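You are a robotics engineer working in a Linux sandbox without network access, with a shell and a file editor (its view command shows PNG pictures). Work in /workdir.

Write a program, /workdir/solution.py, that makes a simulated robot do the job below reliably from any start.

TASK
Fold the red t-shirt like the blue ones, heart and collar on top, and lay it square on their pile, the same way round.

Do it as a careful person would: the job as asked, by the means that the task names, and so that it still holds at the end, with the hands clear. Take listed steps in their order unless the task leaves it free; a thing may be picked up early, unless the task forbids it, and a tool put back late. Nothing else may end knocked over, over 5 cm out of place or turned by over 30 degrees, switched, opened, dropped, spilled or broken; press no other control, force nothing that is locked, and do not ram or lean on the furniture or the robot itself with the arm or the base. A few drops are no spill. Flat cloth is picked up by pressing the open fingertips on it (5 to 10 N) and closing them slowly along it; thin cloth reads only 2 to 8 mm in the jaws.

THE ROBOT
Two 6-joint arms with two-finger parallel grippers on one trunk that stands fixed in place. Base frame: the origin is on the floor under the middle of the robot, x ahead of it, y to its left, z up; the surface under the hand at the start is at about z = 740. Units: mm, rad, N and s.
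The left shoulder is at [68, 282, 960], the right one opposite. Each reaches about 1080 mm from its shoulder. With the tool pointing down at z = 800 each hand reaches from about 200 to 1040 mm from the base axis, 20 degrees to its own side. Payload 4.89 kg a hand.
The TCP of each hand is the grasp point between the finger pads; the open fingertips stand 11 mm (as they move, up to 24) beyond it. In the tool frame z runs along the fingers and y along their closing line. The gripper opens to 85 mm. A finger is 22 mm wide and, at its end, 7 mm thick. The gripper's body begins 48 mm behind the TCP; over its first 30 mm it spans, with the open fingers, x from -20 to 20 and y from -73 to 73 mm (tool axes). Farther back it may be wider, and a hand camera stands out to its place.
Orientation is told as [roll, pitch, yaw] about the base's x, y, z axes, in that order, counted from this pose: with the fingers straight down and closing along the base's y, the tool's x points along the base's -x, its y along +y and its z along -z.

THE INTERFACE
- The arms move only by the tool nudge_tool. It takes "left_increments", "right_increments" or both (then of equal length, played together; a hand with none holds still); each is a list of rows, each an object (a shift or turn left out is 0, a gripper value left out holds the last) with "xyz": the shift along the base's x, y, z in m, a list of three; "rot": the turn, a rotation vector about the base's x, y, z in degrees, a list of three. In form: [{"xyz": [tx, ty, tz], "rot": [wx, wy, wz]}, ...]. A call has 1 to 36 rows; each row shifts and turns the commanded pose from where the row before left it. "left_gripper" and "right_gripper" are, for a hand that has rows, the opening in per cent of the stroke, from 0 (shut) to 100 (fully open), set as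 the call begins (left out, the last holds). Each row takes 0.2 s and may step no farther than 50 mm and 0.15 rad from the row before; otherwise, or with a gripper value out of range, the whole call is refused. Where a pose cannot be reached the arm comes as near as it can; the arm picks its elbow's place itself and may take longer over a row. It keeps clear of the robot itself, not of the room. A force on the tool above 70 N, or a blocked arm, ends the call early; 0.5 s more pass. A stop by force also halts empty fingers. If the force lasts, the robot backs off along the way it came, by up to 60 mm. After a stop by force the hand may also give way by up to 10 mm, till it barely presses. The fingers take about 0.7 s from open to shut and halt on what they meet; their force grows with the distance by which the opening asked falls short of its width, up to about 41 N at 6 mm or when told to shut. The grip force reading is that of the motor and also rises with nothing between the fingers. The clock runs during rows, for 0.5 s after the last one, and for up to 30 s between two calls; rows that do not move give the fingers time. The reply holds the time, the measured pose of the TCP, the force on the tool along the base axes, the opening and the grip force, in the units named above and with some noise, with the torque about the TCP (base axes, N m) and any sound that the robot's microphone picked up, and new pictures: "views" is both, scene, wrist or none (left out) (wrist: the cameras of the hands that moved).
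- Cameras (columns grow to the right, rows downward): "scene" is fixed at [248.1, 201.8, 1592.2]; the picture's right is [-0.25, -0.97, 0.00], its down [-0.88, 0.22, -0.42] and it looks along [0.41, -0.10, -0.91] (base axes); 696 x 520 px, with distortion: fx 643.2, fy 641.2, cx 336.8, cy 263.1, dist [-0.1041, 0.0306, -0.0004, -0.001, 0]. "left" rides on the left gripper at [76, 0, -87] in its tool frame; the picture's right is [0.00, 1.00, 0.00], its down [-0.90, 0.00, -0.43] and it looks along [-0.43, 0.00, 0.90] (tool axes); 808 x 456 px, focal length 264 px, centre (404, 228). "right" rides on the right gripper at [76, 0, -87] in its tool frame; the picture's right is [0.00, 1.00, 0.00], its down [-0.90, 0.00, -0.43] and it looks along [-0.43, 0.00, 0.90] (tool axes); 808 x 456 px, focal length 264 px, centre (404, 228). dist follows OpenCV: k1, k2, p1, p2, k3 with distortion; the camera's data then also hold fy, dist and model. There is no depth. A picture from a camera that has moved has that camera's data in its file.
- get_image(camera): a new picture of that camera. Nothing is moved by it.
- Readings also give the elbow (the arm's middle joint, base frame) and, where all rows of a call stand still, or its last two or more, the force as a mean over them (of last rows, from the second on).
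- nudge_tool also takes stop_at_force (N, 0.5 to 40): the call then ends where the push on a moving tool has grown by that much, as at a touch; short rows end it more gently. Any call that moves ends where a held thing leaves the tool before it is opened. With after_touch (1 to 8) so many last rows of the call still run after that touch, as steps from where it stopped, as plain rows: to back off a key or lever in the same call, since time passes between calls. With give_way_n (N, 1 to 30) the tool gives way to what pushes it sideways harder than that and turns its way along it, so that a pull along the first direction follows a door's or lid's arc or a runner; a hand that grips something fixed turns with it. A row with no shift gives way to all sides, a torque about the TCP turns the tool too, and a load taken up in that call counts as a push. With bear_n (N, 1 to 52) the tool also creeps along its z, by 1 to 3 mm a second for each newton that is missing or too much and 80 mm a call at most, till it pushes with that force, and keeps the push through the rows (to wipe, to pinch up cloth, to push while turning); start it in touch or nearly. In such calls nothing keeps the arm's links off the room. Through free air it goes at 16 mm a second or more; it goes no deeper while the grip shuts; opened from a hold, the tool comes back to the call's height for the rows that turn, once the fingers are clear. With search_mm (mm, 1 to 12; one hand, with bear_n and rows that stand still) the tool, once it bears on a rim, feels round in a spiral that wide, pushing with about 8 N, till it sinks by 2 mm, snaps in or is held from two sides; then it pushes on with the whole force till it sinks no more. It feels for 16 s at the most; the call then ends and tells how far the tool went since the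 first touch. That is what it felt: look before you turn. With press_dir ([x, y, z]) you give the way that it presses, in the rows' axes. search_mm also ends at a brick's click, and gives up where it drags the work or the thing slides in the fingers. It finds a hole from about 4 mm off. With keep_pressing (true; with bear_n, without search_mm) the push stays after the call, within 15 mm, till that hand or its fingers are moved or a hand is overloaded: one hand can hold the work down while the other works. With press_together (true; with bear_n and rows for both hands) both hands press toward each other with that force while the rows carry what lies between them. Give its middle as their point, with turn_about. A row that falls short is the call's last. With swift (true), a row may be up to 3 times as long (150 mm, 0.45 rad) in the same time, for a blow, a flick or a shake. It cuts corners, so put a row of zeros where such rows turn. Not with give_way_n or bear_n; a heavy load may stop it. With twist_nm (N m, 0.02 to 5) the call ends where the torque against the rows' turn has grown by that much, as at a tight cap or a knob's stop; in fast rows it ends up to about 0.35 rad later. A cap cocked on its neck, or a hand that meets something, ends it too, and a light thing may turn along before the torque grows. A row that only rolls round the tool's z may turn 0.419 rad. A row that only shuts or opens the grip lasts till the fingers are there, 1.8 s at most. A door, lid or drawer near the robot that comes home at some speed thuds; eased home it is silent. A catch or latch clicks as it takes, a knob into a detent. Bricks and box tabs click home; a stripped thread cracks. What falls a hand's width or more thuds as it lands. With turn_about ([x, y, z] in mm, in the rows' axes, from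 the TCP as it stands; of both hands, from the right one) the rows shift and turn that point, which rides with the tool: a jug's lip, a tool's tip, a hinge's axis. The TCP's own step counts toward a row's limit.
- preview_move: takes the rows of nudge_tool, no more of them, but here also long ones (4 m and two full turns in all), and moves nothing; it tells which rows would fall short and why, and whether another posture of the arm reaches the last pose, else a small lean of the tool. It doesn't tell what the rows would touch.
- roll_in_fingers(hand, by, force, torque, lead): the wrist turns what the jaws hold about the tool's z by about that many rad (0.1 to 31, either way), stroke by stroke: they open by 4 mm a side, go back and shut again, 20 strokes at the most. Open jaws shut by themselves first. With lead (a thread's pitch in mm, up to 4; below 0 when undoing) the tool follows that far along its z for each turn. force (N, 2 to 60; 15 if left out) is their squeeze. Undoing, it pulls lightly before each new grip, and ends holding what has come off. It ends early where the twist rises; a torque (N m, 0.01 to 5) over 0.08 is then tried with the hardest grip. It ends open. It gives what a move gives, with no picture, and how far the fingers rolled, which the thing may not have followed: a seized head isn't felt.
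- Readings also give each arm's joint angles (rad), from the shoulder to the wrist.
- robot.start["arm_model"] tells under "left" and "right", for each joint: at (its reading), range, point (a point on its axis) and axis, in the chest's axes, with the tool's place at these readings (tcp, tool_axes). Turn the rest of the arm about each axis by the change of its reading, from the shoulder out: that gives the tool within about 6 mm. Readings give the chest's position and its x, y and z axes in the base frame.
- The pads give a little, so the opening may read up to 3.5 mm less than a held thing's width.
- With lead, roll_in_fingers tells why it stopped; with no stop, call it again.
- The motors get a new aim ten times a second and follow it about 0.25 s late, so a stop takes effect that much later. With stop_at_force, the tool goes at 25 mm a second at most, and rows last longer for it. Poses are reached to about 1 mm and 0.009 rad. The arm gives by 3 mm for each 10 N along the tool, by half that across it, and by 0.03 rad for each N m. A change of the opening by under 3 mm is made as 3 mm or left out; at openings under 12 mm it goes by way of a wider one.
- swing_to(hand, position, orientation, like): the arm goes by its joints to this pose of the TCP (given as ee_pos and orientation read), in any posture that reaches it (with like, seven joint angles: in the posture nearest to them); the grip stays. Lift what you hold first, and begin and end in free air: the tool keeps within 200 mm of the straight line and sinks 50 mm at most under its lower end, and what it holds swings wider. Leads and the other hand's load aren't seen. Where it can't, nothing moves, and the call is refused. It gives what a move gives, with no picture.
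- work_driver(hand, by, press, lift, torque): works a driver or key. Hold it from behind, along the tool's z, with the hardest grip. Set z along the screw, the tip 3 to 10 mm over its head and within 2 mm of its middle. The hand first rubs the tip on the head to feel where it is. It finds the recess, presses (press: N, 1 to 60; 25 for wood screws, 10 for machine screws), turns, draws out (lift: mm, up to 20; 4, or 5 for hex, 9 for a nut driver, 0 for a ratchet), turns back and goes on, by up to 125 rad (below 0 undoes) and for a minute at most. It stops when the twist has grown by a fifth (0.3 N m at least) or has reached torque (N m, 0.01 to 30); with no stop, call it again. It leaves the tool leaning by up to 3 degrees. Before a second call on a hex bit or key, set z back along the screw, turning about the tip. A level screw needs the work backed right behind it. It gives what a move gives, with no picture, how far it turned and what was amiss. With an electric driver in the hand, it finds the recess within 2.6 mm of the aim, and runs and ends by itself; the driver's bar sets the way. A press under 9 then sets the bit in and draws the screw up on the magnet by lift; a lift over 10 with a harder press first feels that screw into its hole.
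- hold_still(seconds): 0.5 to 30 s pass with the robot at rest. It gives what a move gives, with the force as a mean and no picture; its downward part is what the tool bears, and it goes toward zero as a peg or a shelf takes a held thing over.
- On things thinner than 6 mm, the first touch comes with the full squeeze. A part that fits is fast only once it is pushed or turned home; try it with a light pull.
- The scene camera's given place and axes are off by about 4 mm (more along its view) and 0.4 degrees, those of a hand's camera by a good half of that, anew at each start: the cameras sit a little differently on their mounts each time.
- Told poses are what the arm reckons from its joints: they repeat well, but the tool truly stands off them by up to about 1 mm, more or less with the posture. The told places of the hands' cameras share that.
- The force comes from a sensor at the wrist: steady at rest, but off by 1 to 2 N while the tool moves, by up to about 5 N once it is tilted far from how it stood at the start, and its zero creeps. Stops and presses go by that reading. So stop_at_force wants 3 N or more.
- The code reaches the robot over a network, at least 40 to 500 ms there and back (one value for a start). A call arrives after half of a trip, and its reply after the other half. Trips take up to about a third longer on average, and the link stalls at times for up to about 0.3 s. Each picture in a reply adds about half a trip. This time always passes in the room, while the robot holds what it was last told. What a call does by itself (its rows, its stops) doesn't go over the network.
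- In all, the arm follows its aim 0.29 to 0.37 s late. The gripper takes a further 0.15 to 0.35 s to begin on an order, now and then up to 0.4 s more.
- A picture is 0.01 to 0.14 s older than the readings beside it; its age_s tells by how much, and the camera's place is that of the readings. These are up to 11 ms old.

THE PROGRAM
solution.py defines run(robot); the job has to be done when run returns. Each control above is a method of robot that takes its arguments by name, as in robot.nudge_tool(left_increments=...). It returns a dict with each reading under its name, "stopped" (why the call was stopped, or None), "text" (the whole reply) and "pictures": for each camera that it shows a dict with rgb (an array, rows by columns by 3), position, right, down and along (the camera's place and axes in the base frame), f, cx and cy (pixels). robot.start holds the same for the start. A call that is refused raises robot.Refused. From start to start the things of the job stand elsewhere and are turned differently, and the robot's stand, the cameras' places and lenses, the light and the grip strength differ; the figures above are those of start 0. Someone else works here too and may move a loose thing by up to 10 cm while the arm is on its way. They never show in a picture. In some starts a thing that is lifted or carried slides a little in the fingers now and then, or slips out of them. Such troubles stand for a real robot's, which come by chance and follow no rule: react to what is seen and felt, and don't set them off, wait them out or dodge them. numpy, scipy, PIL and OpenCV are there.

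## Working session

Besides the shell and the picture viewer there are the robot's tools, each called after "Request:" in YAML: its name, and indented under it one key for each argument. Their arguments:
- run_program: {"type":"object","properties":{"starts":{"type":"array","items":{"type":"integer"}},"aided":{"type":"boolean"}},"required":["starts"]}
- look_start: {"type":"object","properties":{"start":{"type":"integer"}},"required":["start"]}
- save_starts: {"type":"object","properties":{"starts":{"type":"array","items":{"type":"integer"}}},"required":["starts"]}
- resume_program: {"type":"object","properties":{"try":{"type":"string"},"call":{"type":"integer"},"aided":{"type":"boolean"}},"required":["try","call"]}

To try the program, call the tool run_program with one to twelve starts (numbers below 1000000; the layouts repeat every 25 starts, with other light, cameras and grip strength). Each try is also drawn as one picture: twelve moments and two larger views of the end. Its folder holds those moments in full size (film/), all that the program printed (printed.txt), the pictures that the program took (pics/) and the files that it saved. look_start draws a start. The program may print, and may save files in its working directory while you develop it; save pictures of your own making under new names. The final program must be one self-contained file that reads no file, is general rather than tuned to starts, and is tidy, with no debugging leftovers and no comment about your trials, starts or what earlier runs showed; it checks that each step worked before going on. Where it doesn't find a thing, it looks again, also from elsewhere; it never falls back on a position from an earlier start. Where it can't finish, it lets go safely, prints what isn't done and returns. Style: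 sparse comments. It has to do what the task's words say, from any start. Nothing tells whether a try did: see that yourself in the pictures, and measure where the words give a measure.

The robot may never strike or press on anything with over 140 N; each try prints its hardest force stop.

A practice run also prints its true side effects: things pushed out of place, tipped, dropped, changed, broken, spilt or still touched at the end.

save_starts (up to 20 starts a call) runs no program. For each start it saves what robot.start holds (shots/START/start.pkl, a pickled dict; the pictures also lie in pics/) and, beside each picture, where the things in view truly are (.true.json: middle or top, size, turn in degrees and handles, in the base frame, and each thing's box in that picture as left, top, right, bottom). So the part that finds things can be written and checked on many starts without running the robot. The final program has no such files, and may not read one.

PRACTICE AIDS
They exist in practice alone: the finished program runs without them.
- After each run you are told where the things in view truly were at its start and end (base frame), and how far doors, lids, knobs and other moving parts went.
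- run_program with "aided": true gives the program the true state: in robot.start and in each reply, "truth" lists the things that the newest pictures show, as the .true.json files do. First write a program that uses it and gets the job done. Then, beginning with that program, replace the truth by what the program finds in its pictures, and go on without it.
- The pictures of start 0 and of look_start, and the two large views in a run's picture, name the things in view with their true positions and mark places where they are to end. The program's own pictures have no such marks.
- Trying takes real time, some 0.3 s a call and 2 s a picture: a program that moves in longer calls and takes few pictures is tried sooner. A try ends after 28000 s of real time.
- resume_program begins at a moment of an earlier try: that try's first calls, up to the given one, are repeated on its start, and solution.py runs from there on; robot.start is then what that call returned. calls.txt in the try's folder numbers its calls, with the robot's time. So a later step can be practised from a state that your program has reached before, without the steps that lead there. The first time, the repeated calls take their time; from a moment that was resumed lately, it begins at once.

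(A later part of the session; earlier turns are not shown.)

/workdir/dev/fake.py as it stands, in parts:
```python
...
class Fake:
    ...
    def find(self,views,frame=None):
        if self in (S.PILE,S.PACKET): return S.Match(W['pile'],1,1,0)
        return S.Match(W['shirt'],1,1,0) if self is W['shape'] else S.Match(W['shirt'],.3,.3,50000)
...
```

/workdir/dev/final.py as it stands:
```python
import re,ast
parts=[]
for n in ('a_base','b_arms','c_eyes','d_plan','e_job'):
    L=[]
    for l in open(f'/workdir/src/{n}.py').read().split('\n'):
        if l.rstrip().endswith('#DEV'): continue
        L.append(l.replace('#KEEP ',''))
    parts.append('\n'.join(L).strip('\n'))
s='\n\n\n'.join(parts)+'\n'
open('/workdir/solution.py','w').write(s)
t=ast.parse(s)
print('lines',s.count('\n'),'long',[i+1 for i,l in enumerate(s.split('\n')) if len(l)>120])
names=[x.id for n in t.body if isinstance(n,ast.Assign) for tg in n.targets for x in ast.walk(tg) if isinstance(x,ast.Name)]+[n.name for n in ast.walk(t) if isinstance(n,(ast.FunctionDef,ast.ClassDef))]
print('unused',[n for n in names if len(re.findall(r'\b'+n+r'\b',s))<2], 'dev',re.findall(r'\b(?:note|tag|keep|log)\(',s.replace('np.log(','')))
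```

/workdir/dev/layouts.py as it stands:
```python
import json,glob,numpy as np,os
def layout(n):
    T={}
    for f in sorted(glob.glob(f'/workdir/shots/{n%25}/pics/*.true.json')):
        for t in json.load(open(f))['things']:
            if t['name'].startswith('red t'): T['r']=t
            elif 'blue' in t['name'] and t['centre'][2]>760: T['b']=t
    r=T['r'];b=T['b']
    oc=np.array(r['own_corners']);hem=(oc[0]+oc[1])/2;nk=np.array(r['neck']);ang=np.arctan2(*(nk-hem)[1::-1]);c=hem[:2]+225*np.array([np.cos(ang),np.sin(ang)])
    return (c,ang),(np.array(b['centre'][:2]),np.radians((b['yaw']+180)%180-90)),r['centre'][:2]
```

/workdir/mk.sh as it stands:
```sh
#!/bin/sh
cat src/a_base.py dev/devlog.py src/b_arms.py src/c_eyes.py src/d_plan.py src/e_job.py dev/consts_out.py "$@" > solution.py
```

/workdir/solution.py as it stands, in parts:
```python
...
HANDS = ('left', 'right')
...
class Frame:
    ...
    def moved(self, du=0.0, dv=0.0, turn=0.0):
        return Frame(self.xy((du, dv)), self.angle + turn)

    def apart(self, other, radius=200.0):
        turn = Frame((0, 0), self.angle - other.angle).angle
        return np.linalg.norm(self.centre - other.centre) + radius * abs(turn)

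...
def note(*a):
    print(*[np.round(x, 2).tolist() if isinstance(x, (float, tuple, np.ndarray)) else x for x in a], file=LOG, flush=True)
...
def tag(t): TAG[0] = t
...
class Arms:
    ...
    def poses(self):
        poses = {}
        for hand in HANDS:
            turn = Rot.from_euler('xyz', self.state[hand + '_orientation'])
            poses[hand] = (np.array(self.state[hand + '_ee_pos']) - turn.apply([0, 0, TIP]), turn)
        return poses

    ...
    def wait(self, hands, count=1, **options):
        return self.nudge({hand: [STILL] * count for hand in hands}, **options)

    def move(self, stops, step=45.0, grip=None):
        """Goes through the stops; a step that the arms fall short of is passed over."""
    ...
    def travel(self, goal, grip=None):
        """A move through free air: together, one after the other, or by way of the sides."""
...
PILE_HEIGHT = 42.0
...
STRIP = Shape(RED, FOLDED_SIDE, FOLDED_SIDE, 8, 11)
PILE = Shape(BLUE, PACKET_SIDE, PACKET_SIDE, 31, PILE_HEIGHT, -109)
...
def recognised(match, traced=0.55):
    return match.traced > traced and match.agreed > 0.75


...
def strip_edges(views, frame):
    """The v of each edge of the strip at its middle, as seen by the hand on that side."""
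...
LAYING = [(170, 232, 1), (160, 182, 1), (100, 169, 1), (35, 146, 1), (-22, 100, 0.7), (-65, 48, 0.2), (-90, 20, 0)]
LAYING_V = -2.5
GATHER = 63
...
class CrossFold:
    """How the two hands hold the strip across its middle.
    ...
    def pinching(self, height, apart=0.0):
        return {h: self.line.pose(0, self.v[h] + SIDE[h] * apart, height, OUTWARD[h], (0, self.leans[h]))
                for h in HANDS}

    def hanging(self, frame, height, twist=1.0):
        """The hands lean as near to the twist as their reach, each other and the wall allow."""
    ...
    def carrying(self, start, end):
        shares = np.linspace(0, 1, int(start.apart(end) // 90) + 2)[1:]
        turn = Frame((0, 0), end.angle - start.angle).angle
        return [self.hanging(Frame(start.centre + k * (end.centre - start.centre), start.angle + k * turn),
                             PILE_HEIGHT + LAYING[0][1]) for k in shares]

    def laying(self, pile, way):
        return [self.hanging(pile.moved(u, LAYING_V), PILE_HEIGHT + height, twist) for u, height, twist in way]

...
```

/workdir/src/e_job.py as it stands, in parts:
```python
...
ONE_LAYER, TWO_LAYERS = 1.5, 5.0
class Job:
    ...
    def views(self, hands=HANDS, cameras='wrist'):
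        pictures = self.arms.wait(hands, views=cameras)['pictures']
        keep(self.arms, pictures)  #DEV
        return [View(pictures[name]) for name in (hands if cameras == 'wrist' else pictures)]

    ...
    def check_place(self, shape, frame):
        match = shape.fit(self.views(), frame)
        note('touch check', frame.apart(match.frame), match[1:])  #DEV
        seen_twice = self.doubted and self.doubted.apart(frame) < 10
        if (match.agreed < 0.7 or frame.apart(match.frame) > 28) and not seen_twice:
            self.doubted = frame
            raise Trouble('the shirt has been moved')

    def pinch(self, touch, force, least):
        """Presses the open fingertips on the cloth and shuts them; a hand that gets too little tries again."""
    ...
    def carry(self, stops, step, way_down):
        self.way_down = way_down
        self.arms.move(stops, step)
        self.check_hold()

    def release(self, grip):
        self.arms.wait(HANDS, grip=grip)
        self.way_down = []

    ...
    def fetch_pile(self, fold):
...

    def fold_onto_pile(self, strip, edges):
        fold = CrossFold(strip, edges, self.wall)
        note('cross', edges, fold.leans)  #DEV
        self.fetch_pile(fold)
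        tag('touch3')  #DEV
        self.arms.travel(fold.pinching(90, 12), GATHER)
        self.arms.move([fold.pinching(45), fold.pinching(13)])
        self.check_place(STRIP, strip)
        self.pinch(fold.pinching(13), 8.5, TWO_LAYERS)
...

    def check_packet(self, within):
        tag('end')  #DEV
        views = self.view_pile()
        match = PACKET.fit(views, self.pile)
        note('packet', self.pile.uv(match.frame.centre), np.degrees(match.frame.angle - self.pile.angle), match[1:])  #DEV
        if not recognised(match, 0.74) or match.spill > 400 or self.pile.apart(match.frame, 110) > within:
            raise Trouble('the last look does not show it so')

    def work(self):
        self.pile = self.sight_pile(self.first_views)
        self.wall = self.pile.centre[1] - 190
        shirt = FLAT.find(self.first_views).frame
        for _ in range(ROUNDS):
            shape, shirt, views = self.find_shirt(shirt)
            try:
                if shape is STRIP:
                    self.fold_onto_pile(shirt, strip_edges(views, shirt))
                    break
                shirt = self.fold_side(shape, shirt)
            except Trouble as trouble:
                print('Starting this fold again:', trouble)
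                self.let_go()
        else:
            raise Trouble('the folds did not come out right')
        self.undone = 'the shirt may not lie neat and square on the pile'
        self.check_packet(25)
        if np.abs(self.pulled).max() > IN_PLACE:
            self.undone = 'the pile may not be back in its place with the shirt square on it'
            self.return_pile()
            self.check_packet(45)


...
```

View /workdir/view/a.jpg

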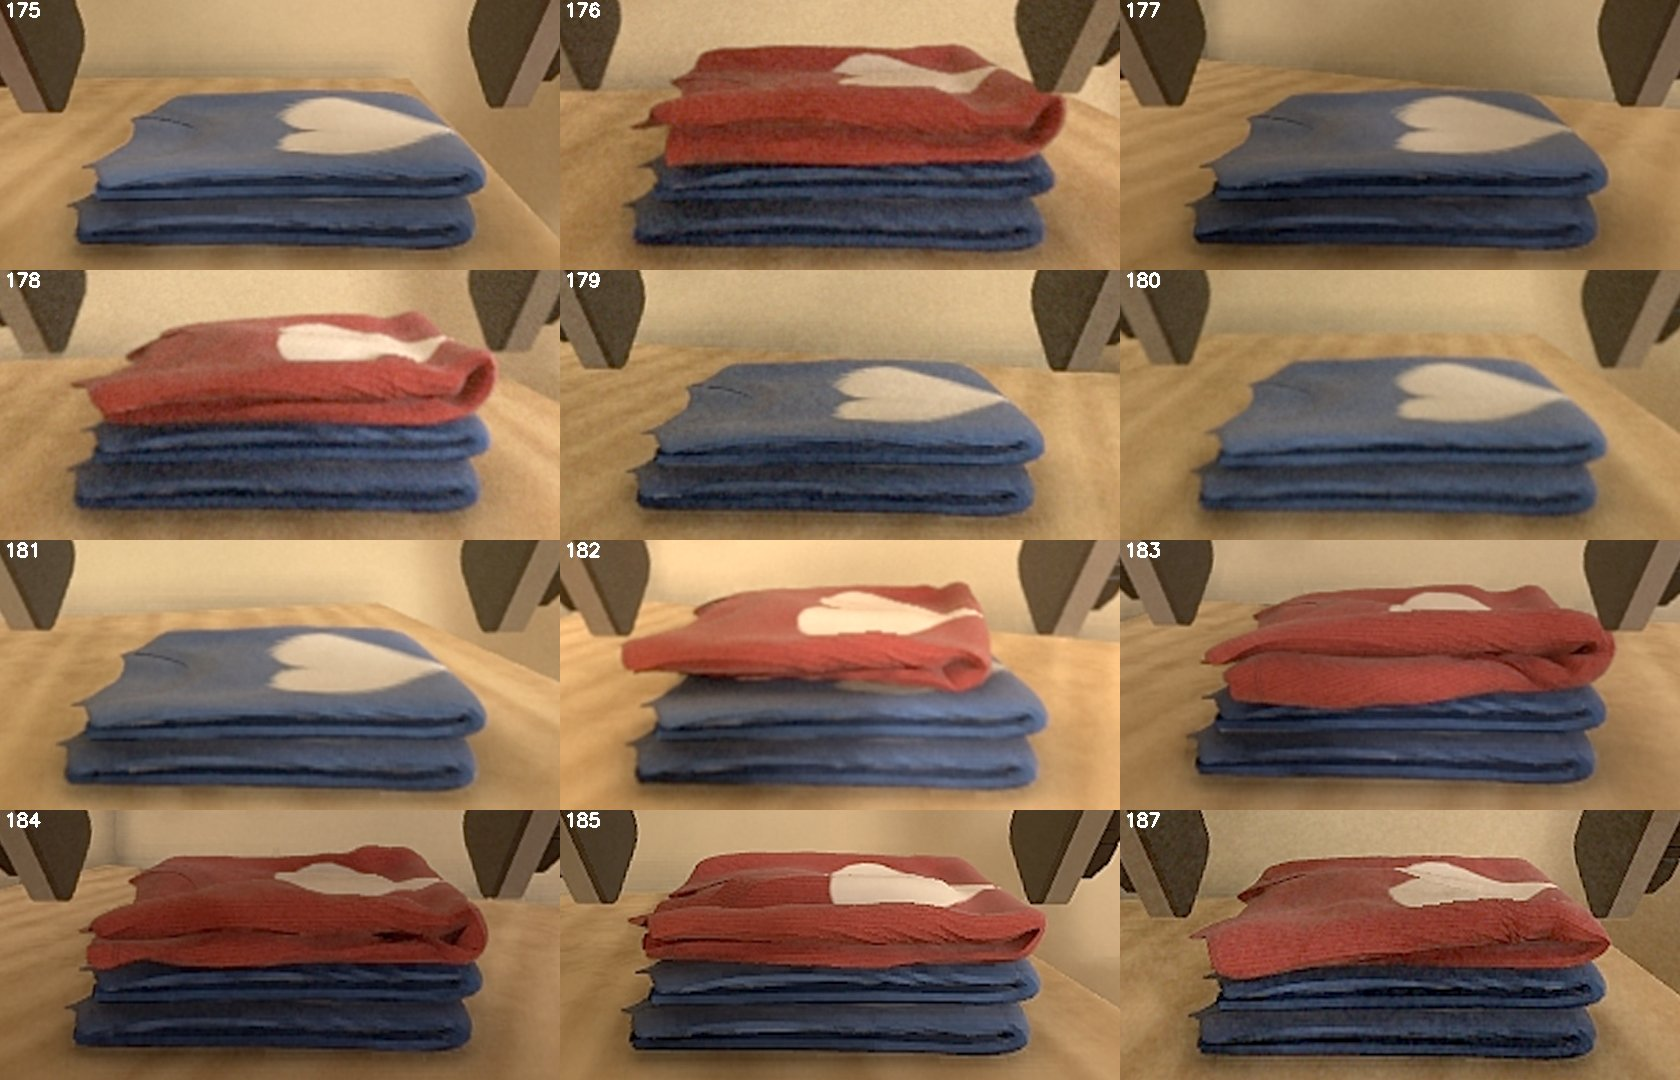

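```bash
cd /workdir && grep -c SLIP runs/021_start178/log.txt; grep -A3 SLIP runs/021_start178/log.txt | cut -c1-160; grep -n "lift" runs/021_start178/log.txt | cut -c1-150
python - <<'E'
p='src/e_job.py';s=open(p).read()
old=s[s.index("    def fold_onto_pile(self"):s.index("    def check_packet")]
new='''    def bring_over_pile(self, strip, edges):
        """Lifts the strip by its middle and carries it, hanging, to beyond the pile."""
        fold = CrossFold(strip, edges, self.wall)
        note('cross', edges, fold.leans)  #DEV
        self.fetch_pile(fold)
        tag('touch3')  #DEV
        self.arms.travel(fold.pinching(90, 12), GATHER)
        self.arms.move([fold.pinching(45), fold.pinching(13)])
        self.check_place(STRIP, strip)
        self.pinch(fold.pinching(13), 8.5, TWO_LAYERS)
        rise = [fold.pinching(35)] + [fold.hanging(fold.line, h) for h in (130, 200, PILE_HEIGHT + LAYING[0][1])]
        tag('hang')  #DEV
        self.carry(rise, 25, rise[:1])
        place = fold.line
        for _ in range(3):
            tag('over')  #DEV
            over = self.pile.moved(LAYING[0][0], LAYING_V)
            self.carry(fold.carrying(place, over), 25, rise[::-1])
            self.arms.wait(HANDS, 2)
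            place, match = over, PILE.find(self.views(['right']))
            if not recognised(match, 0.3):
                match = PILE.find(self.views(cameras='both'))
            note('pile check', self.pile.apart(match.frame), match[1:])  #DEV
            if not recognised(match, 0.3) or self.pile.apart(match.frame) < 15:
                break
            self.pile = match.frame
        return fold

    def lay_on_pile(self, fold):
        tag('lay')  #DEV
        lay = fold.laying(self.pile, LAYING[1:])
        self.way_down = lay[-1:]
        self.arms.move(lay, 18)
        self.release(28)
        out = {h: (tip + turn.apply([0, 0, 30]) + np.append(-8 * self.pile.axes[0], 8), turn)
               for h, (tip, turn) in self.arms.poses().items()}
        clear = {h: (tip + np.append(40 * self.pile.axes[1] * (h == 'left'), 80), turn)
                 for h, (tip, turn) in out.items()}
        self.arms.move([out, clear], 30)

'''
s=s.replace(old,new)
s=s.replace("self.fold_onto_pile(shirt, strip_edges(views, shirt))","fold = self.bring_over_pile(shirt, strip_edges(views, shirt))")
s=s.replace("""        self.undone = 'the shirt may not lie neat and square on the pile'
""","""        self.undone = 'the shirt may not lie neat and square on the pile'
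        self.lay_on_pile(fold)
""")
open(p,'w').write(s)
E
./mk.sh dev/e8.py dev/v0.py; python dev/fake.py 0 13 | cut -c1-200; python dev/final.py; sed -n '/^class Job/,$p' solution.py | sed -n '1,400p' | tail -90
```

```text
1
SLIP ['left']
#12 lift t=28.3/203  | l [802, 78, 864] F1 w25.5 | r [411, 79, 864] F1 w19.3
#13 shirt t=31.6/206  | l [621, 104, 1023] F1 w38.9 | r [617, -126, 1024] F0 w38.1
#14 shirt t=32.5/209  | l [621, 104, 1023] F1 w38.9 | r [617, -126, 1024] F0 w38.1
14:#8 lift t=20.0/129  | l [799, -115, 936] F1 w3.6 | r [406, -114, 938] F1 w3.9
15:#9 lift t=23.8/177  | l [802, 65, 777] F1 w3.6 | r [410, 76, 777] F1 w3.9
16:#10 lift t=25.1/191  | l [802, 65, 777] F1 w18.8 | r [410, 76, 777] F0 w19.3
17:#11 lift t=26.6/201  | l [802, 71, 809] F1 w18.8 | r [411, 81, 809] F0 w19.3
19:#12 lift t=28.3/203  | l [802, 78, 864] F1 w25.5 | r [411, 79, 864] F1 w19.3
31:#20 lift t=51.3/394  | l [803, 89, 925] F1 w4.5 | r [411, 86, 925] F1 w3.9
32:#21 lift t=54.8/440  | l [800, -81, 776] F0 w4.8 | r [408, -75, 778] F1 w3.9
33:#22 lift t=56.1/454  | l [800, -81, 776] F0 w18.8 | r [408, -75, 778] F1 w18.8
34:#23 lift t=57.8/466  | l [800, -83, 864] F1 w18.8 | r [407, -87, 864] F1 w18.8
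0 (659, 139) at 0.9 deg (472, -299) at 0.0 deg {} wall -177 over q6 101 cam (59, 'touch3') T 73 cpu 1  {left: (26.0), right: (13.0)} 
13 (679, 66) at 19.2 deg (718, -439) at -28.0 deg {} wall -164 push q6 -92 cam (59, 'touch3') T 104 cpu 2  {left: (26.0), right: (13.0)} shift [-140.0, 0.0] 
lines 764 long []
unused ['run'] dev []

    def fetch_pile(self, fold):
        self.find_pile()
        for _ in range(2):
            shift = fold.pile_shift(self.pile)
            if not shift.any():
                break
            self.push_pile(shift + 10 * np.sign(shift))
            self.find_pile()

    def return_pile(self):
        for shift in np.diag(-self.pulled):
            if np.linalg.norm(shift) > IN_PLACE:
                self.push_pile(shift, 20)

    def bring_over_pile(self, strip, edges):
        """Lifts the strip by its middle and carries it, hanging, to beyond the pile."""
        fold = CrossFold(strip, edges, self.wall)
        self.fetch_pile(fold)
        self.arms.travel(fold.pinching(90, 12), GATHER)
        self.arms.move([fold.pinching(45), fold.pinching(13)])
        self.check_place(STRIP, strip)
        self.pinch(fold.pinching(13), 8.5, TWO_LAYERS)
        rise = [fold.pinching(35)] + [fold.hanging(fold.line, h) for h in (130, 200, PILE_HEIGHT + LAYING[0][1])]
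        self.carry(rise, 25, rise[:1])
        place = fold.line
        for _ in range(3):
            over = self.pile.moved(LAYING[0][0], LAYING_V)
            self.carry(fold.carrying(place, over), 25, rise[::-1])
            self.arms.wait(HANDS, 2)
            place, match = over, PILE.find(self.views(['right']))
            if not recognised(match, 0.3):
                match = PILE.find(self.views(cameras='both'))
            if not recognised(match, 0.3) or self.pile.apart(match.frame) < 15:
                break
            self.pile = match.frame
        return fold

    def lay_on_pile(self, fold):
        lay = fold.laying(self.pile, LAYING[1:])
        self.way_down = lay[-1:]
        self.arms.move(lay, 18)
        self.release(28)
        out = {h: (tip + turn.apply([0, 0, 30]) + np.append(-8 * self.pile.axes[0], 8), turn)
               for h, (tip, turn) in self.arms.poses().items()}
        clear = {h: (tip + np.append(40 * self.pile.axes[1] * (h == 'left'), 80), turn)
                 for h, (tip, turn) in out.items()}
        self.arms.move([out, clear], 30)

    def check_packet(self, within):
        views = self.view_pile()
        match = PACKET.fit(views, self.pile)
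        if not recognised(match, 0.74) or match.spill > 400 or self.pile.apart(match.frame, 110) > within:
            raise Trouble('the last look does not show it so')

    def work(self):
        self.pile = self.sight_pile(self.first_views)
        self.wall = self.pile.centre[1] - 190
        shirt = FLAT.find(self.first_views).frame
        for _ in range(ROUNDS):
            shape, shirt, views = self.find_shirt(shirt)
            try:
                if shape is STRIP:
                    fold = self.bring_over_pile(shirt, strip_edges(views, shirt))
                    break
                shirt = self.fold_side(shape, shirt)
            except Trouble as trouble:
                print('Starting this fold again:', trouble)
                self.let_go()
        else:
            raise Trouble('the folds did not come out right')
        self.undone = 'the shirt may not lie neat and square on the pile'
        self.lay_on_pile(fold)
        self.check_packet(25)
        if np.abs(self.pulled).max() > IN_PLACE:
            self.undone = 'the pile may not be back in its place with the shirt square on it'
            self.return_pile()
            self.check_packet(45)


def run(robot):
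    job = Job(robot)
    try:
        job.work()
        print('The shirt is folded and lies on the pile.')
    except (Trouble, robot.Refused) as trouble:
        print('Not done: %s (%s).' % (job.undone, trouble))
        with suppress(Trouble, robot.Refused):
            job.let_go()
            job.return_pile()
```

Request:
run_program:
  starts: [212,213,214,215,216,217,218,219,220,221,222,224]

```text
start 212: the program ran to its end; ended at 103 s after 41 calls; force stops 0; side effects: none; picture: runs/022_start212/film.png
truly, at the start (base frame, mm): red t-shirt middle [641.0, 95.0, 742.0], its own corners (two of the hem, then the upper outer ends) [[382.0, 214.0, 742.0], [446.0, -113.0, 742.0], [803.0, -130.0, 743.0], [705.0, 365.0, 743.0]], the middle of its top edge [840.0, 135.0, 742.0], 100% lying open; folded blue t-shirt middle [507.0, -355.0, 771.0], turned -93.0 degrees; folded blue t-shirt middle [517.0, -354.0, 750.0], turned -95.0 degrees
truly, at the end (base frame, mm): red t-shirt middle [497.0, -351.0, 795.0], its own corners (two of the hem, then the upper outer ends) [[609.0, -313.0, 788.0], [592.0, -376.0, 793.0], [526.0, -287.0, 802.0], [537.0, -402.0, 794.0]], the middle of its top edge [607.0, -355.0, 792.0], 25% lying open; folded blue t-shirt middle [507.0, -355.0, 771.0], turned -93.0 degrees; folded blue t-shirt middle [517.0, -354.0, 750.0], turned -95.0 degrees
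The shirt is folded and lies on the pile.

start 213: the program ran to its end; ended at 140 s after 55 calls; force stops 0; side effects: none; picture: runs/022_start213/film.png
truly, at the start (base frame, mm): red t-shirt middle [686.0, 30.0, 742.0], its own corners (two of the hem, then the upper outer ends) [[412.0, 111.0, 742.0], [522.0, -203.0, 742.0], [877.0, -171.0, 743.0], [711.0, 306.0, 743.0]], the middle of its top edge [877.0, 97.0, 742.0], 100% lying open; folded blue t-shirt middle [718.0, -439.0, 771.0], turned -118.0 degrees; folded blue t-shirt middle [726.0, -436.0, 750.0], turned -121.0 degrees
truly, at the end (base frame, mm): red t-shirt middle [706.0, -424.0, 795.0], its own corners (two of the hem, then the upper outer ends) [[836.0, -406.0, 790.0], [786.0, -492.0, 793.0], [757.0, -384.0, 796.0], [741.0, -455.0, 789.0]], the middle of its top edge [806.0, -472.0, 788.0], 27% lying open; folded blue t-shirt middle [709.0, -431.0, 771.0], turned -115.0 degrees; folded blue t-shirt middle [716.0, -428.0, 750.0], turned -118.0 degrees
The shirt is folded and lies on the pile.

start 214: the program ran to its end; ended at 101 s after 41 calls; force stops 0; side effects: none; picture: runs/022_start214/film.png
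truly, at the start (base frame, mm): red t-shirt middle [667.0, 121.0, 742.0], its own corners (two of the hem, then the upper outer ends) [[408.0, 240.0, 742.0], [472.0, -87.0, 742.0], [828.0, -104.0, 743.0], [731.0, 391.0, 743.0]], the middle of its top edge [866.0, 160.0, 742.0], 100% lying open; folded blue t-shirt middle [681.0, -330.0, 771.0], turned -60.0 degrees; folded blue t-shirt middle [687.0, -325.0, 750.0], turned -62.0 degrees
truly, at the end (base frame, mm): red t-shirt middle [672.0, -335.0, 794.0], its own corners (two of the hem, then the upper outer ends) [[742.0, -234.0, 789.0], [780.0, -314.0, 794.0], [663.0, -268.0, 796.0], [707.0, -303.0, 787.0]], the middle of its top edge [770.0, -279.0, 792.0], 28% lying open; folded blue t-shirt middle [681.0, -330.0, 771.0], turned -60.0 degrees; folded blue t-shirt middle [687.0, -325.0, 750.0], turned -62.0 degrees
The shirt is folded and lies on the pile.

start 215: the program ran to its end; ended at 96 s after 41 calls; force stops 0; side effects: none; picture: runs/022_start215/film.png
truly, at the start (base frame, mm): red t-shirt middle [591.0, -20.0, 742.0], its own corners (two of the hem, then the upper outer ends) [[335.0, 105.0, 742.0], [391.0, -223.0, 742.0], [747.0, -249.0, 743.0], [662.0, 248.0, 743.0]], the middle of its top edge [791.0, 14.0, 742.0], 100% lying open; folded blue t-shirt middle [562.0, -406.0, 771.0], turned -113.0 degrees; folded blue t-shirt middle [571.0, -402.0, 750.0], turned -115.0 degrees
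truly, at the end (base frame, mm): red t-shirt middle [551.0, -401.0, 794.0], its own corners (two of the hem, then the upper outer ends) [[660.0, -422.0, 790.0], [636.0, -474.0, 796.0], [602.0, -359.0, 795.0], [572.0, -393.0, 803.0]], the middle of its top edge [656.0, -439.0, 797.0], 27% lying open; folded blue t-shirt middle [562.0, -406.0, 771.0], turned -113.0 degrees; folded blue t-shirt middle [571.0, -402.0, 750.0], turned -115.0 degrees
The shirt is folded and lies on the pile.

start 216: the program ran to its end; ended at 108 s after 40 calls; force stops 0; side effects: none; picture: runs/022_start216/film.png
truly, at the start (base frame, mm): red t-shirt middle [628.0, -26.0, 742.0], its own corners (two of the hem, then the upper outer ends) [[384.0, 122.0, 742.0], [410.0, -210.0, 742.0], [762.0, -269.0, 743.0], [723.0, 234.0, 743.0]], the middle of its top edge [830.0, -11.0, 742.0], 100% lying open; folded blue t-shirt middle [577.0, -436.0, 771.0], turned -95.0 degrees; folded blue t-shirt middle [587.0, -438.0, 750.0], turned -98.0 degrees
truly, at the end (base frame, mm): red t-shirt middle [570.0, -435.0, 795.0], its own corners (two of the hem, then the upper outer ends) [[684.0, -397.0, 787.0], [666.0, -477.0, 791.0], [609.0, -384.0, 799.0], [601.0, -432.0, 805.0]], the middle of its top edge [680.0, -451.0, 785.0], 27% lying open; folded blue t-shirt middle [577.0, -436.0, 771.0], turned -95.0 degrees; folded blue t-shirt middle [587.0, -438.0, 750.0], turned -98.0 degrees
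The shirt is folded and lies on the pile.

start 217: the program ran to its end; ended at 102 s after 41 calls; force stops 0; side effects: none; picture: runs/022_start217/film.png
truly, at the start (base frame, mm): red t-shirt middle [700.0, -64.0, 742.0], its own corners (two of the hem, then the upper outer ends) [[459.0, 88.0, 742.0], [480.0, -244.0, 742.0], [830.0, -308.0, 743.0], [798.0, 195.0, 743.0]], the middle of its top edge [903.0, -51.0, 742.0], 100% lying open; folded blue t-shirt middle [593.0, -377.0, 771.0], turned -90.0 degrees; folded blue t-shirt middle [603.0, -374.0, 750.0], turned -93.0 degrees
truly, at the end (base frame, mm): red t-shirt middle [584.0, -380.0, 795.0], its own corners (two of the hem, then the upper outer ends) [[686.0, -365.0, 791.0], [687.0, -426.0, 792.0], [627.0, -328.0, 801.0], [633.0, -364.0, 796.0]], the middle of its top edge [695.0, -378.0, 789.0], 27% lying open; folded blue t-shirt middle [593.0, -377.0, 771.0], turned -90.0 degrees; folded blue t-shirt middle [603.0, -374.0, 750.0], turned -93.0 degrees
The shirt is folded and lies on the pile.

start 218: the program ran to its end; ended at 106 s after 40 calls; force stops 0; side effects: none; picture: runs/022_start218/film.png
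truly, at the start (base frame, mm): red t-shirt middle [597.0, 115.0, 742.0], its own corners (two of the hem, then the upper outer ends) [[345.0, 249.0, 742.0], [390.0, -81.0, 742.0], [744.0, -120.0, 743.0], [677.0, 380.0, 743.0]], the middle of its top edge [798.0, 142.0, 742.0], 100% lying open; folded blue t-shirt middle [491.0, -332.0, 771.0], turned -85.0 degrees; folded blue t-shirt middle [503.0, -324.0, 750.0], turned -87.0 degrees
truly, at the end (base frame, mm): red t-shirt middle [479.0, -333.0, 795.0], its own corners (two of the hem, then the upper outer ends) [[575.0, -307.0, 791.0], [573.0, -361.0, 794.0], [518.0, -273.0, 795.0], [524.0, -338.0, 786.0]], the middle of its top edge [591.0, -316.0, 783.0], 27% lying open; folded blue t-shirt middle [490.0, -332.0, 771.0], turned -85.0 degrees; folded blue t-shirt middle [503.0, -324.0, 750.0], turned -87.0 degrees
The shirt is folded and lies on the pile.

start 219: the program ran to its end; ended at 111 s after 40 calls; force stops 0; side effects: none; picture: runs/022_start219/film.png
truly, at the start (base frame, mm): red t-shirt middle [690.0, 20.0, 742.0], its own corners (two of the hem, then the upper outer ends) [[462.0, 191.0, 742.0], [455.0, -142.0, 742.0], [800.0, -234.0, 743.0], [810.0, 270.0, 743.0]], the middle of its top edge [893.0, 16.0, 742.0], 100% lying open; folded blue t-shirt middle [656.0, -389.0, 771.0], turned -57.0 degrees; folded blue t-shirt middle [660.0, -384.0, 750.0], turned -60.0 degrees
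truly, at the end (base frame, mm): red t-shirt middle [645.0, -394.0, 794.0], its own corners (two of the hem, then the upper outer ends) [[718.0, -312.0, 791.0], [753.0, -371.0, 790.0], [637.0, -327.0, 800.0], [683.0, -352.0, 789.0]], the middle of its top edge [739.0, -333.0, 790.0], 27% lying open; folded blue t-shirt middle [655.0, -389.0, 771.0], turned -57.0 degrees; folded blue t-shirt middle [660.0, -384.0, 750.0], turned -60.0 degrees
The shirt is folded and lies on the pile.

start 220: the program ran to its end; ended at 104 s after 40 calls; force stops 0; side effects: none; picture: runs/022_start220/film.png
truly, at the start (base frame, mm): red t-shirt middle [588.0, -11.0, 742.0], its own corners (two of the hem, then the upper outer ends) [[336.0, 122.0, 742.0], [382.0, -208.0, 742.0], [736.0, -245.0, 743.0], [667.0, 255.0, 743.0]], the middle of its top edge [789.0, 17.0, 742.0], 100% lying open; folded blue t-shirt middle [659.0, -402.0, 771.0], turned -57.0 degrees; folded blue t-shirt middle [664.0, -397.0, 750.0], turned -60.0 degrees
truly, at the end (base frame, mm): red t-shirt middle [650.0, -408.0, 796.0], its own corners (two of the hem, then the upper outer ends) [[718.0, -324.0, 791.0], [757.0, -382.0, 796.0], [651.0, -343.0, 798.0], [680.0, -359.0, 789.0]], the middle of its top edge [748.0, -355.0, 791.0], 27% lying open; folded blue t-shirt middle [659.0, -402.0, 771.0], turned -57.0 degrees; folded blue t-shirt middle [664.0, -397.0, 750.0], turned -60.0 degrees
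The shirt is folded and lies on the pile.

start 221: the program ran to its end; ended at 108 s after 40 calls; force stops 0; side effects: none; picture: runs/022_start221/film.png
truly, at the start (base frame, mm): red t-shirt middle [685.0, 58.0, 742.0], its own corners (two of the hem, then the upper outer ends) [[419.0, 161.0, 742.0], [502.0, -161.0, 742.0], [859.0, -158.0, 743.0], [733.0, 330.0, 743.0]], the middle of its top edge [881.0, 108.0, 742.0], 100% lying open; folded blue t-shirt middle [627.0, -393.0, 771.0], turned -71.0 degrees; folded blue t-shirt middle [636.0, -383.0, 750.0], turned -73.0 degrees
truly, at the end (base frame, mm): red t-shirt middle [616.0, -400.0, 796.0], its own corners (two of the hem, then the upper outer ends) [[710.0, -339.0, 790.0], [729.0, -401.0, 794.0], [622.0, -330.0, 803.0], [658.0, -369.0, 798.0]], the middle of its top edge [724.0, -368.0, 791.0], 27% lying open; folded blue t-shirt middle [627.0, -393.0, 771.0], turned -71.0 degrees; folded blue t-shirt middle [636.0, -383.0, 750.0], turned -73.0 degrees
The shirt is folded and lies on the pile.

start 222: the program ran to its end; ended at 108 s after 40 calls; force stops 0; side effects: none; picture: runs/022_start222/film.png
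truly, at the start (base frame, mm): red t-shirt middle [659.0, -38.0, 742.0], its own corners (two of the hem, then the upper outer ends) [[441.0, 147.0, 742.0], [415.0, -185.0, 742.0], [754.0, -298.0, 743.0], [793.0, 205.0, 743.0]], the middle of its top edge [861.0, -53.0, 742.0], 100% lying open; folded blue t-shirt middle [556.0, -442.0, 771.0], turned -74.0 degrees; folded blue t-shirt middle [566.0, -430.0, 750.0], turned -76.0 degrees
truly, at the end (base frame, mm): red t-shirt middle [545.0, -441.0, 796.0], its own corners (two of the hem, then the upper outer ends) [[638.0, -356.0, 790.0], [646.0, -431.0, 800.0], [555.0, -373.0, 799.0], [579.0, -427.0, 787.0]], the middle of its top edge [652.0, -411.0, 794.0], 26% lying open; folded blue t-shirt middle [556.0, -442.0, 771.0], turned -74.0 degrees; folded blue t-shirt middle [566.0, -430.0, 750.0], turned -76.0 degrees
The shirt is folded and lies on the pile.

start 224: the program ran to its end; ended at 135 s after 52 calls; force stops 0; side effects: none; picture: runs/022_start224/film.png
truly, at the start (base frame, mm): red t-shirt middle [664.0, -20.0, 742.0], its own corners (two of the hem, then the upper outer ends) [[416.0, 120.0, 742.0], [452.0, -211.0, 742.0], [805.0, -258.0, 743.0], [751.0, 243.0, 743.0]], the middle of its top edge [866.0, 2.0, 742.0], 100% lying open; folded blue t-shirt middle [706.0, -418.0, 771.0], turned -114.0 degrees; folded blue t-shirt middle [716.0, -413.0, 750.0], turned -116.0 degrees
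truly, at the end (base frame, mm): red t-shirt middle [687.0, -408.0, 795.0], its own corners (two of the hem, then the upper outer ends) [[795.0, -398.0, 788.0], [771.0, -484.0, 792.0], [743.0, -376.0, 803.0], [745.0, -386.0, 790.0]], the middle of its top edge [791.0, -447.0, 785.0], 28% lying open; folded blue t-shirt middle [696.0, -412.0, 771.0], turned -110.0 degrees; folded blue t-shirt middle [704.0, -409.0, 750.0], turned -113.0 degrees
The shirt is folded and lies on the pile.
```

```bash
cd /workdir && cp solution.py dev/final_022.py; python dev/ends2.py 022 213:709,-431,-115 224:696,-412,-110
```

```text
212 u -112..109 v -82..95 size 177 x 221
213 u -108..125 v -89..105 size 194 x 233
214 u -112..118 v -94..92 size 186 x 230
215 u -113..114 v -95..90 size 185 x 227
216 u -108..119 v -99..93 size 192 x 227
217 u -107..118 v -96..91 size 187 x 225
218 u -113..112 v -85..94 size 179 x 225
219 u -111..115 v -93..94 size 187 x 226
220 u -112..114 v -89..91 size 180 x 226
221 u -115..109 v -96..85 size 181 x 224
222 u -111..110 v -82..93 size 175 x 221
224 u -114..119 v -98..95 size 193 x 233
```

View /workdir/view/a.jpg

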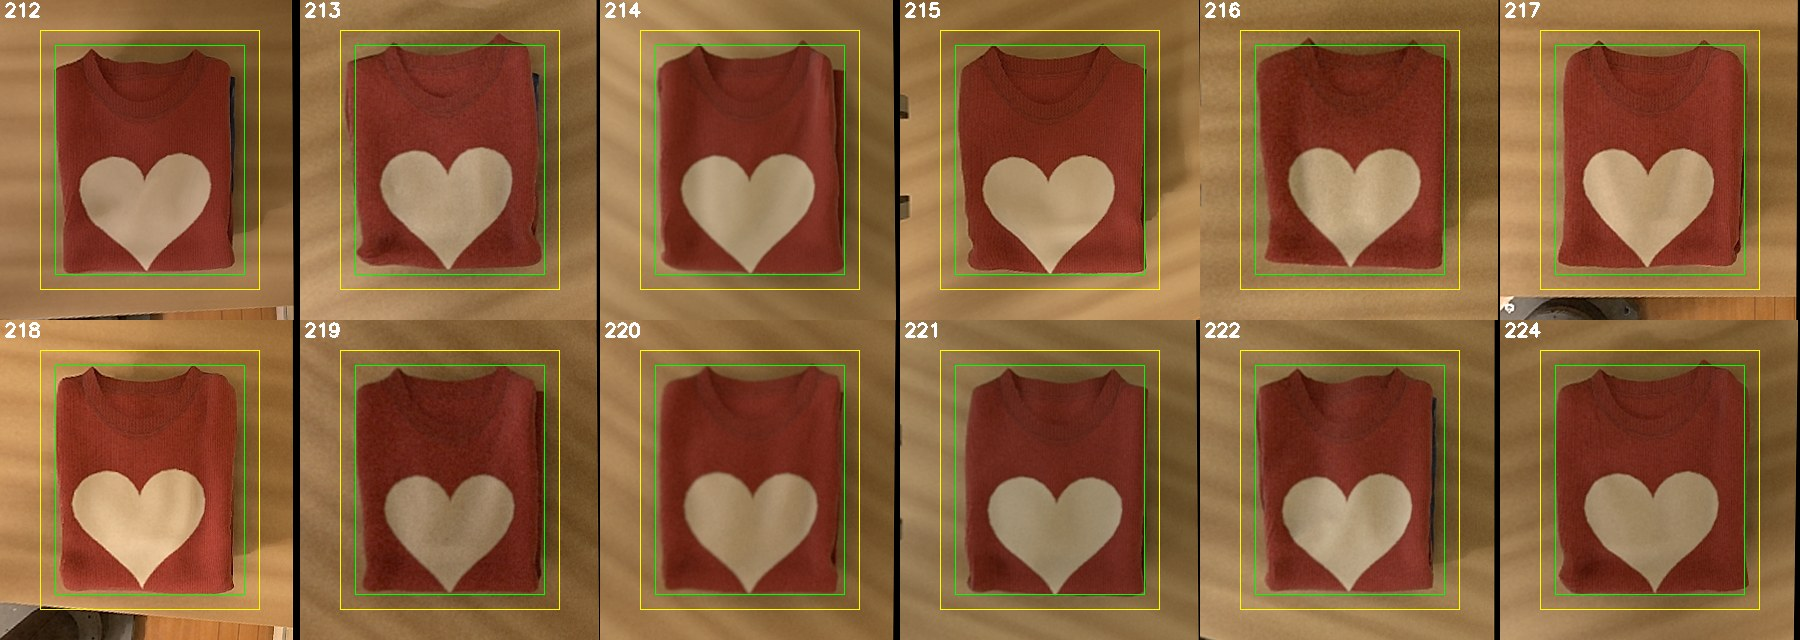

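Request:
run_program:
  starts: [5000,6001,7002,8003,9004,10005,11006,12007,13008,14009,15011,16023]

```text
start 5000: the program ran to its end; ended at 101 s after 40 calls; force stops 0; side effects: none; picture: runs/023_start5000/film.png
truly, at the start (base frame, mm): red t-shirt middle [652.0, 110.0, 742.0], its own corners (two of the hem, then the upper outer ends) [[443.0, 304.0, 742.0], [402.0, -26.0, 742.0], [735.0, -154.0, 743.0], [797.0, 346.0, 743.0]], the middle of its top edge [853.0, 85.0, 742.0], 100% lying open; folded blue t-shirt middle [472.0, -299.0, 771.0], turned -90.0 degrees; folded blue t-shirt middle [482.0, -296.0, 750.0], turned -92.0 degrees
truly, at the end (base frame, mm): red t-shirt middle [460.0, -299.0, 795.0], its own corners (two of the hem, then the upper outer ends) [[568.0, -276.0, 789.0], [561.0, -336.0, 792.0], [491.0, -239.0, 798.0], [500.0, -339.0, 795.0]], the middle of its top edge [571.0, -296.0, 790.0], 27% lying open; folded blue t-shirt middle [472.0, -299.0, 771.0], turned -90.0 degrees; folded blue t-shirt middle [482.0, -296.0, 750.0], turned -92.0 degrees
The shirt is folded and lies on the pile.

start 6001: the program ran to its end; ended at 135 s after 52 calls; force stops 0; side effects: none; picture: runs/023_start6001/film.png
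truly, at the start (base frame, mm): red t-shirt middle [735.0, 93.0, 742.0], its own corners (two of the hem, then the upper outer ends) [[494.0, 246.0, 742.0], [514.0, -87.0, 742.0], [864.0, -152.0, 743.0], [835.0, 352.0, 743.0]], the middle of its top edge [938.0, 105.0, 742.0], 100% lying open; folded blue t-shirt middle [714.0, -356.0, 771.0], turned -98.0 degrees; folded blue t-shirt middle [724.0, -360.0, 750.0], turned -100.0 degrees
truly, at the end (base frame, mm): red t-shirt middle [692.0, -362.0, 794.0], its own corners (two of the hem, then the upper outer ends) [[804.0, -327.0, 792.0], [791.0, -415.0, 791.0], [730.0, -313.0, 800.0], [751.0, -337.0, 790.0]], the middle of its top edge [802.0, -374.0, 794.0], 28% lying open; folded blue t-shirt middle [702.0, -358.0, 771.0], turned -95.0 degrees; folded blue t-shirt middle [711.0, -360.0, 750.0], turned -98.0 degrees
The shirt is folded and lies on the pile.

start 7002: the program ran to its end; ended at 102 s after 40 calls; force stops 0; side effects: none; picture: runs/023_start7002/film.png
truly, at the start (base frame, mm): red t-shirt middle [596.0, 158.0, 742.0], its own corners (two of the hem, then the upper outer ends) [[339.0, 281.0, 742.0], [398.0, -47.0, 742.0], [754.0, -70.0, 743.0], [664.0, 427.0, 743.0]], the middle of its top edge [796.0, 194.0, 742.0], 100% lying open; folded blue t-shirt middle [579.0, -353.0, 771.0], turned -63.0 degrees; folded blue t-shirt middle [586.0, -348.0, 750.0], turned -65.0 degrees
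truly, at the end (base frame, mm): red t-shirt middle [572.0, -357.0, 795.0], its own corners (two of the hem, then the upper outer ends) [[645.0, -283.0, 791.0], [678.0, -339.0, 791.0], [600.0, -298.0, 798.0], [618.0, -349.0, 792.0]], the middle of its top edge [668.0, -308.0, 786.0], 27% lying open; folded blue t-shirt middle [579.0, -353.0, 771.0], turned -63.0 degrees; folded blue t-shirt middle [586.0, -348.0, 750.0], turned -65.0 degrees
The shirt is folded and lies on the pile.

start 8003: the program ran to its end; ended at 99 s after 40 calls; force stops 0; side effects: none; picture: runs/023_start8003/film.png
truly, at the start (base frame, mm): red t-shirt middle [624.0, -9.0, 742.0], its own corners (two of the hem, then the upper outer ends) [[396.0, 161.0, 742.0], [390.0, -172.0, 742.0], [734.0, -263.0, 743.0], [743.0, 241.0, 743.0]], the middle of its top edge [827.0, -13.0, 742.0], 100% lying open; folded blue t-shirt middle [557.0, -456.0, 771.0], turned -99.0 degrees; folded blue t-shirt middle [566.0, -460.0, 750.0], turned -101.0 degrees
truly, at the end (base frame, mm): red t-shirt middle [549.0, -455.0, 795.0], its own corners (two of the hem, then the upper outer ends) [[661.0, -420.0, 789.0], [641.0, -506.0, 791.0], [610.0, -418.0, 795.0], [575.0, -446.0, 800.0]], the middle of its top edge [657.0, -478.0, 789.0], 28% lying open; folded blue t-shirt middle [557.0, -456.0, 771.0], turned -99.0 degrees; folded blue t-shirt middle [566.0, -460.0, 750.0], turned -101.0 degrees
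The shirt is folded and lies on the pile.

start 9004: the program ran to its end; ended at 109 s after 40 calls; force stops 0; side effects: none; picture: runs/023_start9004/film.png
truly, at the start (base frame, mm): red t-shirt middle [647.0, 22.0, 742.0], its own corners (two of the hem, then the upper outer ends) [[368.0, 80.0, 742.0], [502.0, -224.0, 742.0], [853.0, -163.0, 743.0], [650.0, 299.0, 743.0]], the middle of its top edge [832.0, 103.0, 742.0], 100% lying open; folded blue t-shirt middle [553.0, -452.0, 771.0], turned -73.0 degrees; folded blue t-shirt middle [562.0, -441.0, 750.0], turned -76.0 degrees
truly, at the end (base frame, mm): red t-shirt middle [542.0, -456.0, 795.0], its own corners (two of the hem, then the upper outer ends) [[632.0, -367.0, 796.0], [643.0, -448.0, 794.0], [554.0, -388.0, 799.0], [591.0, -479.0, 791.0]], the middle of its top edge [650.0, -428.0, 789.0], 27% lying open; folded blue t-shirt middle [553.0, -452.0, 771.0], turned -73.0 degrees; folded blue t-shirt middle [562.0, -441.0, 750.0], turned -76.0 degrees
The shirt is folded and lies on the pile.

start 10005: the program ran to its end; ended at 99 s after 41 calls; force stops 0; side effects: none; picture: runs/023_start10005/film.png
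truly, at the start (base frame, mm): red t-shirt middle [678.0, 67.0, 742.0], its own corners (two of the hem, then the upper outer ends) [[455.0, 245.0, 742.0], [438.0, -88.0, 742.0], [780.0, -191.0, 743.0], [805.0, 313.0, 743.0]], the middle of its top edge [881.0, 56.0, 742.0], 100% lying open; folded blue t-shirt middle [574.0, -333.0, 771.0], turned -91.0 degrees; folded blue t-shirt middle [584.0, -331.0, 750.0], turned -93.0 degrees
truly, at the end (base frame, mm): red t-shirt middle [559.0, -333.0, 796.0], its own corners (two of the hem, then the upper outer ends) [[649.0, -315.0, 791.0], [663.0, -373.0, 790.0], [606.0, -293.0, 807.0], [600.0, -352.0, 800.0]], the middle of its top edge [672.0, -337.0, 789.0], 27% lying open; folded blue t-shirt middle [574.0, -333.0, 771.0], turned -91.0 degrees; folded blue t-shirt middle [584.0, -331.0, 750.0], turned -93.0 degrees
The shirt is folded and lies on the pile.

start 11006: the program ran to its end; ended at 105 s after 41 calls; force stops 0; side effects: none; picture: runs/023_start11006/film.png
truly, at the start (base frame, mm): red t-shirt middle [688.0, 82.0, 742.0], its own corners (two of the hem, then the upper outer ends) [[438.0, 219.0, 742.0], [479.0, -112.0, 742.0], [833.0, -155.0, 743.0], [771.0, 346.0, 743.0]], the middle of its top edge [889.0, 106.0, 742.0], 100% lying open; folded blue t-shirt middle [658.0, -320.0, 771.0], turned -103.0 degrees; folded blue t-shirt middle [668.0, -321.0, 750.0], turned -106.0 degrees
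truly, at the end (base frame, mm): red t-shirt middle [651.0, -315.0, 794.0], its own corners (two of the hem, then the upper outer ends) [[759.0, -308.0, 795.0], [743.0, -374.0, 791.0], [705.0, -264.0, 802.0], [680.0, -299.0, 805.0]], the middle of its top edge [761.0, -341.0, 790.0], 27% lying open; folded blue t-shirt middle [658.0, -320.0, 771.0], turned -103.0 degrees; folded blue t-shirt middle [668.0, -321.0, 750.0], turned -106.0 degrees
The shirt is folded and lies on the pile.

start 12007: the program ran to its end; ended at 100 s after 40 calls; force stops 0; side effects: none; picture: runs/023_start12007/film.png
truly, at the start (base frame, mm): red t-shirt middle [697.0, 113.0, 742.0], its own corners (two of the hem, then the upper outer ends) [[444.0, 244.0, 742.0], [492.0, -85.0, 742.0], [847.0, -120.0, 743.0], [774.0, 379.0, 743.0]], the middle of its top edge [898.0, 142.0, 742.0], 100% lying open; folded blue t-shirt middle [684.0, -352.0, 771.0], turned -68.0 degrees; folded blue t-shirt middle [692.0, -344.0, 750.0], turned -70.0 degrees
truly, at the end (base frame, mm): red t-shirt middle [672.0, -356.0, 795.0], its own corners (two of the hem, then the upper outer ends) [[752.0, -309.0, 792.0], [783.0, -351.0, 790.0], [683.0, -294.0, 799.0], [721.0, -344.0, 797.0]], the middle of its top edge [775.0, -318.0, 786.0], 27% lying open; folded blue t-shirt middle [684.0, -352.0, 771.0], turned -68.0 degrees; folded blue t-shirt middle [692.0, -344.0, 750.0], turned -70.0 degrees
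The shirt is folded and lies on the pile.

start 13008: the program ran to its end; ended at 108 s after 41 calls; force stops 0; side effects: none; picture: runs/023_start13008/film.png
truly, at the start (base frame, mm): red t-shirt middle [640.0, 96.0, 742.0], its own corners (two of the hem, then the upper outer ends) [[364.0, 169.0, 742.0], [483.0, -142.0, 742.0], [837.0, -99.0, 743.0], [657.0, 373.0, 743.0]], the middle of its top edge [829.0, 169.0, 742.0], 100% lying open; folded blue t-shirt middle [688.0, -343.0, 771.0], turned -78.0 degrees; folded blue t-shirt middle [698.0, -331.0, 750.0], turned -81.0 degrees
truly, at the end (base frame, mm): red t-shirt middle [674.0, -349.0, 794.0], its own corners (two of the hem, then the upper outer ends) [[767.0, -299.0, 791.0], [776.0, -362.0, 791.0], [725.0, -296.0, 801.0], [706.0, -328.0, 801.0]], the middle of its top edge [782.0, -324.0, 787.0], 27% lying open; folded blue t-shirt middle [688.0, -343.0, 771.0], turned -78.0 degrees; folded blue t-shirt middle [698.0, -331.0, 750.0], turned -81.0 degrees
The shirt is folded and lies on the pile.

start 14009: the program ran to its end; ended at 100 s after 40 calls; force stops 0; side effects: none; picture: runs/023_start14009/film.png
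truly, at the start (base frame, mm): red t-shirt middle [666.0, -76.0, 742.0], its own corners (two of the hem, then the upper outer ends) [[424.0, 74.0, 742.0], [447.0, -258.0, 742.0], [798.0, -319.0, 743.0], [763.0, 184.0, 743.0]], the middle of its top edge [868.0, -61.0, 742.0], 100% lying open; folded blue t-shirt middle [679.0, -471.0, 771.0], turned -65.0 degrees; folded blue t-shirt middle [687.0, -465.0, 750.0], turned -68.0 degrees
truly, at the end (base frame, mm): red t-shirt middle [673.0, -479.0, 795.0], its own corners (two of the hem, then the upper outer ends) [[756.0, -411.0, 791.0], [777.0, -466.0, 792.0], [696.0, -418.0, 805.0], [723.0, -466.0, 787.0]], the middle of its top edge [771.0, -430.0, 791.0], 28% lying open; folded blue t-shirt middle [679.0, -471.0, 771.0], turned -65.0 degrees; folded blue t-shirt middle [687.0, -465.0, 750.0], turned -68.0 degrees
The shirt is folded and lies on the pile.

start 15011: the program ran to its end; ended at 130 s after 52 calls; force stops 0; side effects: none; picture: runs/023_start15011/film.png
truly, at the start (base frame, mm): red t-shirt middle [673.0, -36.0, 742.0], its own corners (two of the hem, then the upper outer ends) [[434.0, 120.0, 742.0], [449.0, -213.0, 742.0], [799.0, -283.0, 743.0], [777.0, 221.0, 743.0]], the middle of its top edge [876.0, -28.0, 742.0], 100% lying open; folded blue t-shirt middle [646.0, -564.0, 771.0], turned -72.0 degrees; folded blue t-shirt middle [655.0, -554.0, 750.0], turned -74.0 degrees
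truly, at the end (base frame, mm): red t-shirt middle [637.0, -568.0, 796.0], its own corners (two of the hem, then the upper outer ends) [[726.0, -491.0, 790.0], [742.0, -562.0, 793.0], [645.0, -502.0, 803.0], [679.0, -524.0, 789.0]], the middle of its top edge [743.0, -535.0, 792.0], 27% lying open; folded blue t-shirt middle [643.0, -561.0, 771.0], turned -70.0 degrees; folded blue t-shirt middle [655.0, -560.0, 750.0], turned -72.0 degrees
The shirt is folded and lies on the pile.

start 16023: the program ran to its end; ended at 113 s after 41 calls; force stops 0; side effects: none; picture: runs/023_start16023/film.png
truly, at the start (base frame, mm): red t-shirt middle [675.0, 61.0, 742.0], its own corners (two of the hem, then the upper outer ends) [[447.0, 232.0, 742.0], [440.0, -101.0, 742.0], [785.0, -194.0, 743.0], [795.0, 311.0, 743.0]], the middle of its top edge [878.0, 57.0, 742.0], 100% lying open; folded blue t-shirt middle [678.0, -422.0, 771.0], turned -56.0 degrees; folded blue t-shirt middle [683.0, -417.0, 750.0], turned -59.0 degrees
truly, at the end (base frame, mm): red t-shirt middle [667.0, -431.0, 794.0], its own corners (two of the hem, then the upper outer ends) [[739.0, -349.0, 790.0], [773.0, -404.0, 791.0], [656.0, -359.0, 798.0], [699.0, -409.0, 799.0]], the middle of its top edge [760.0, -371.0, 789.0], 26% lying open; folded blue t-shirt middle [678.0, -422.0, 771.0], turned -56.0 degrees; folded blue t-shirt middle [683.0, -417.0, 750.0], turned -59.0 degrees
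The shirt is folded and lies on the pile.
```

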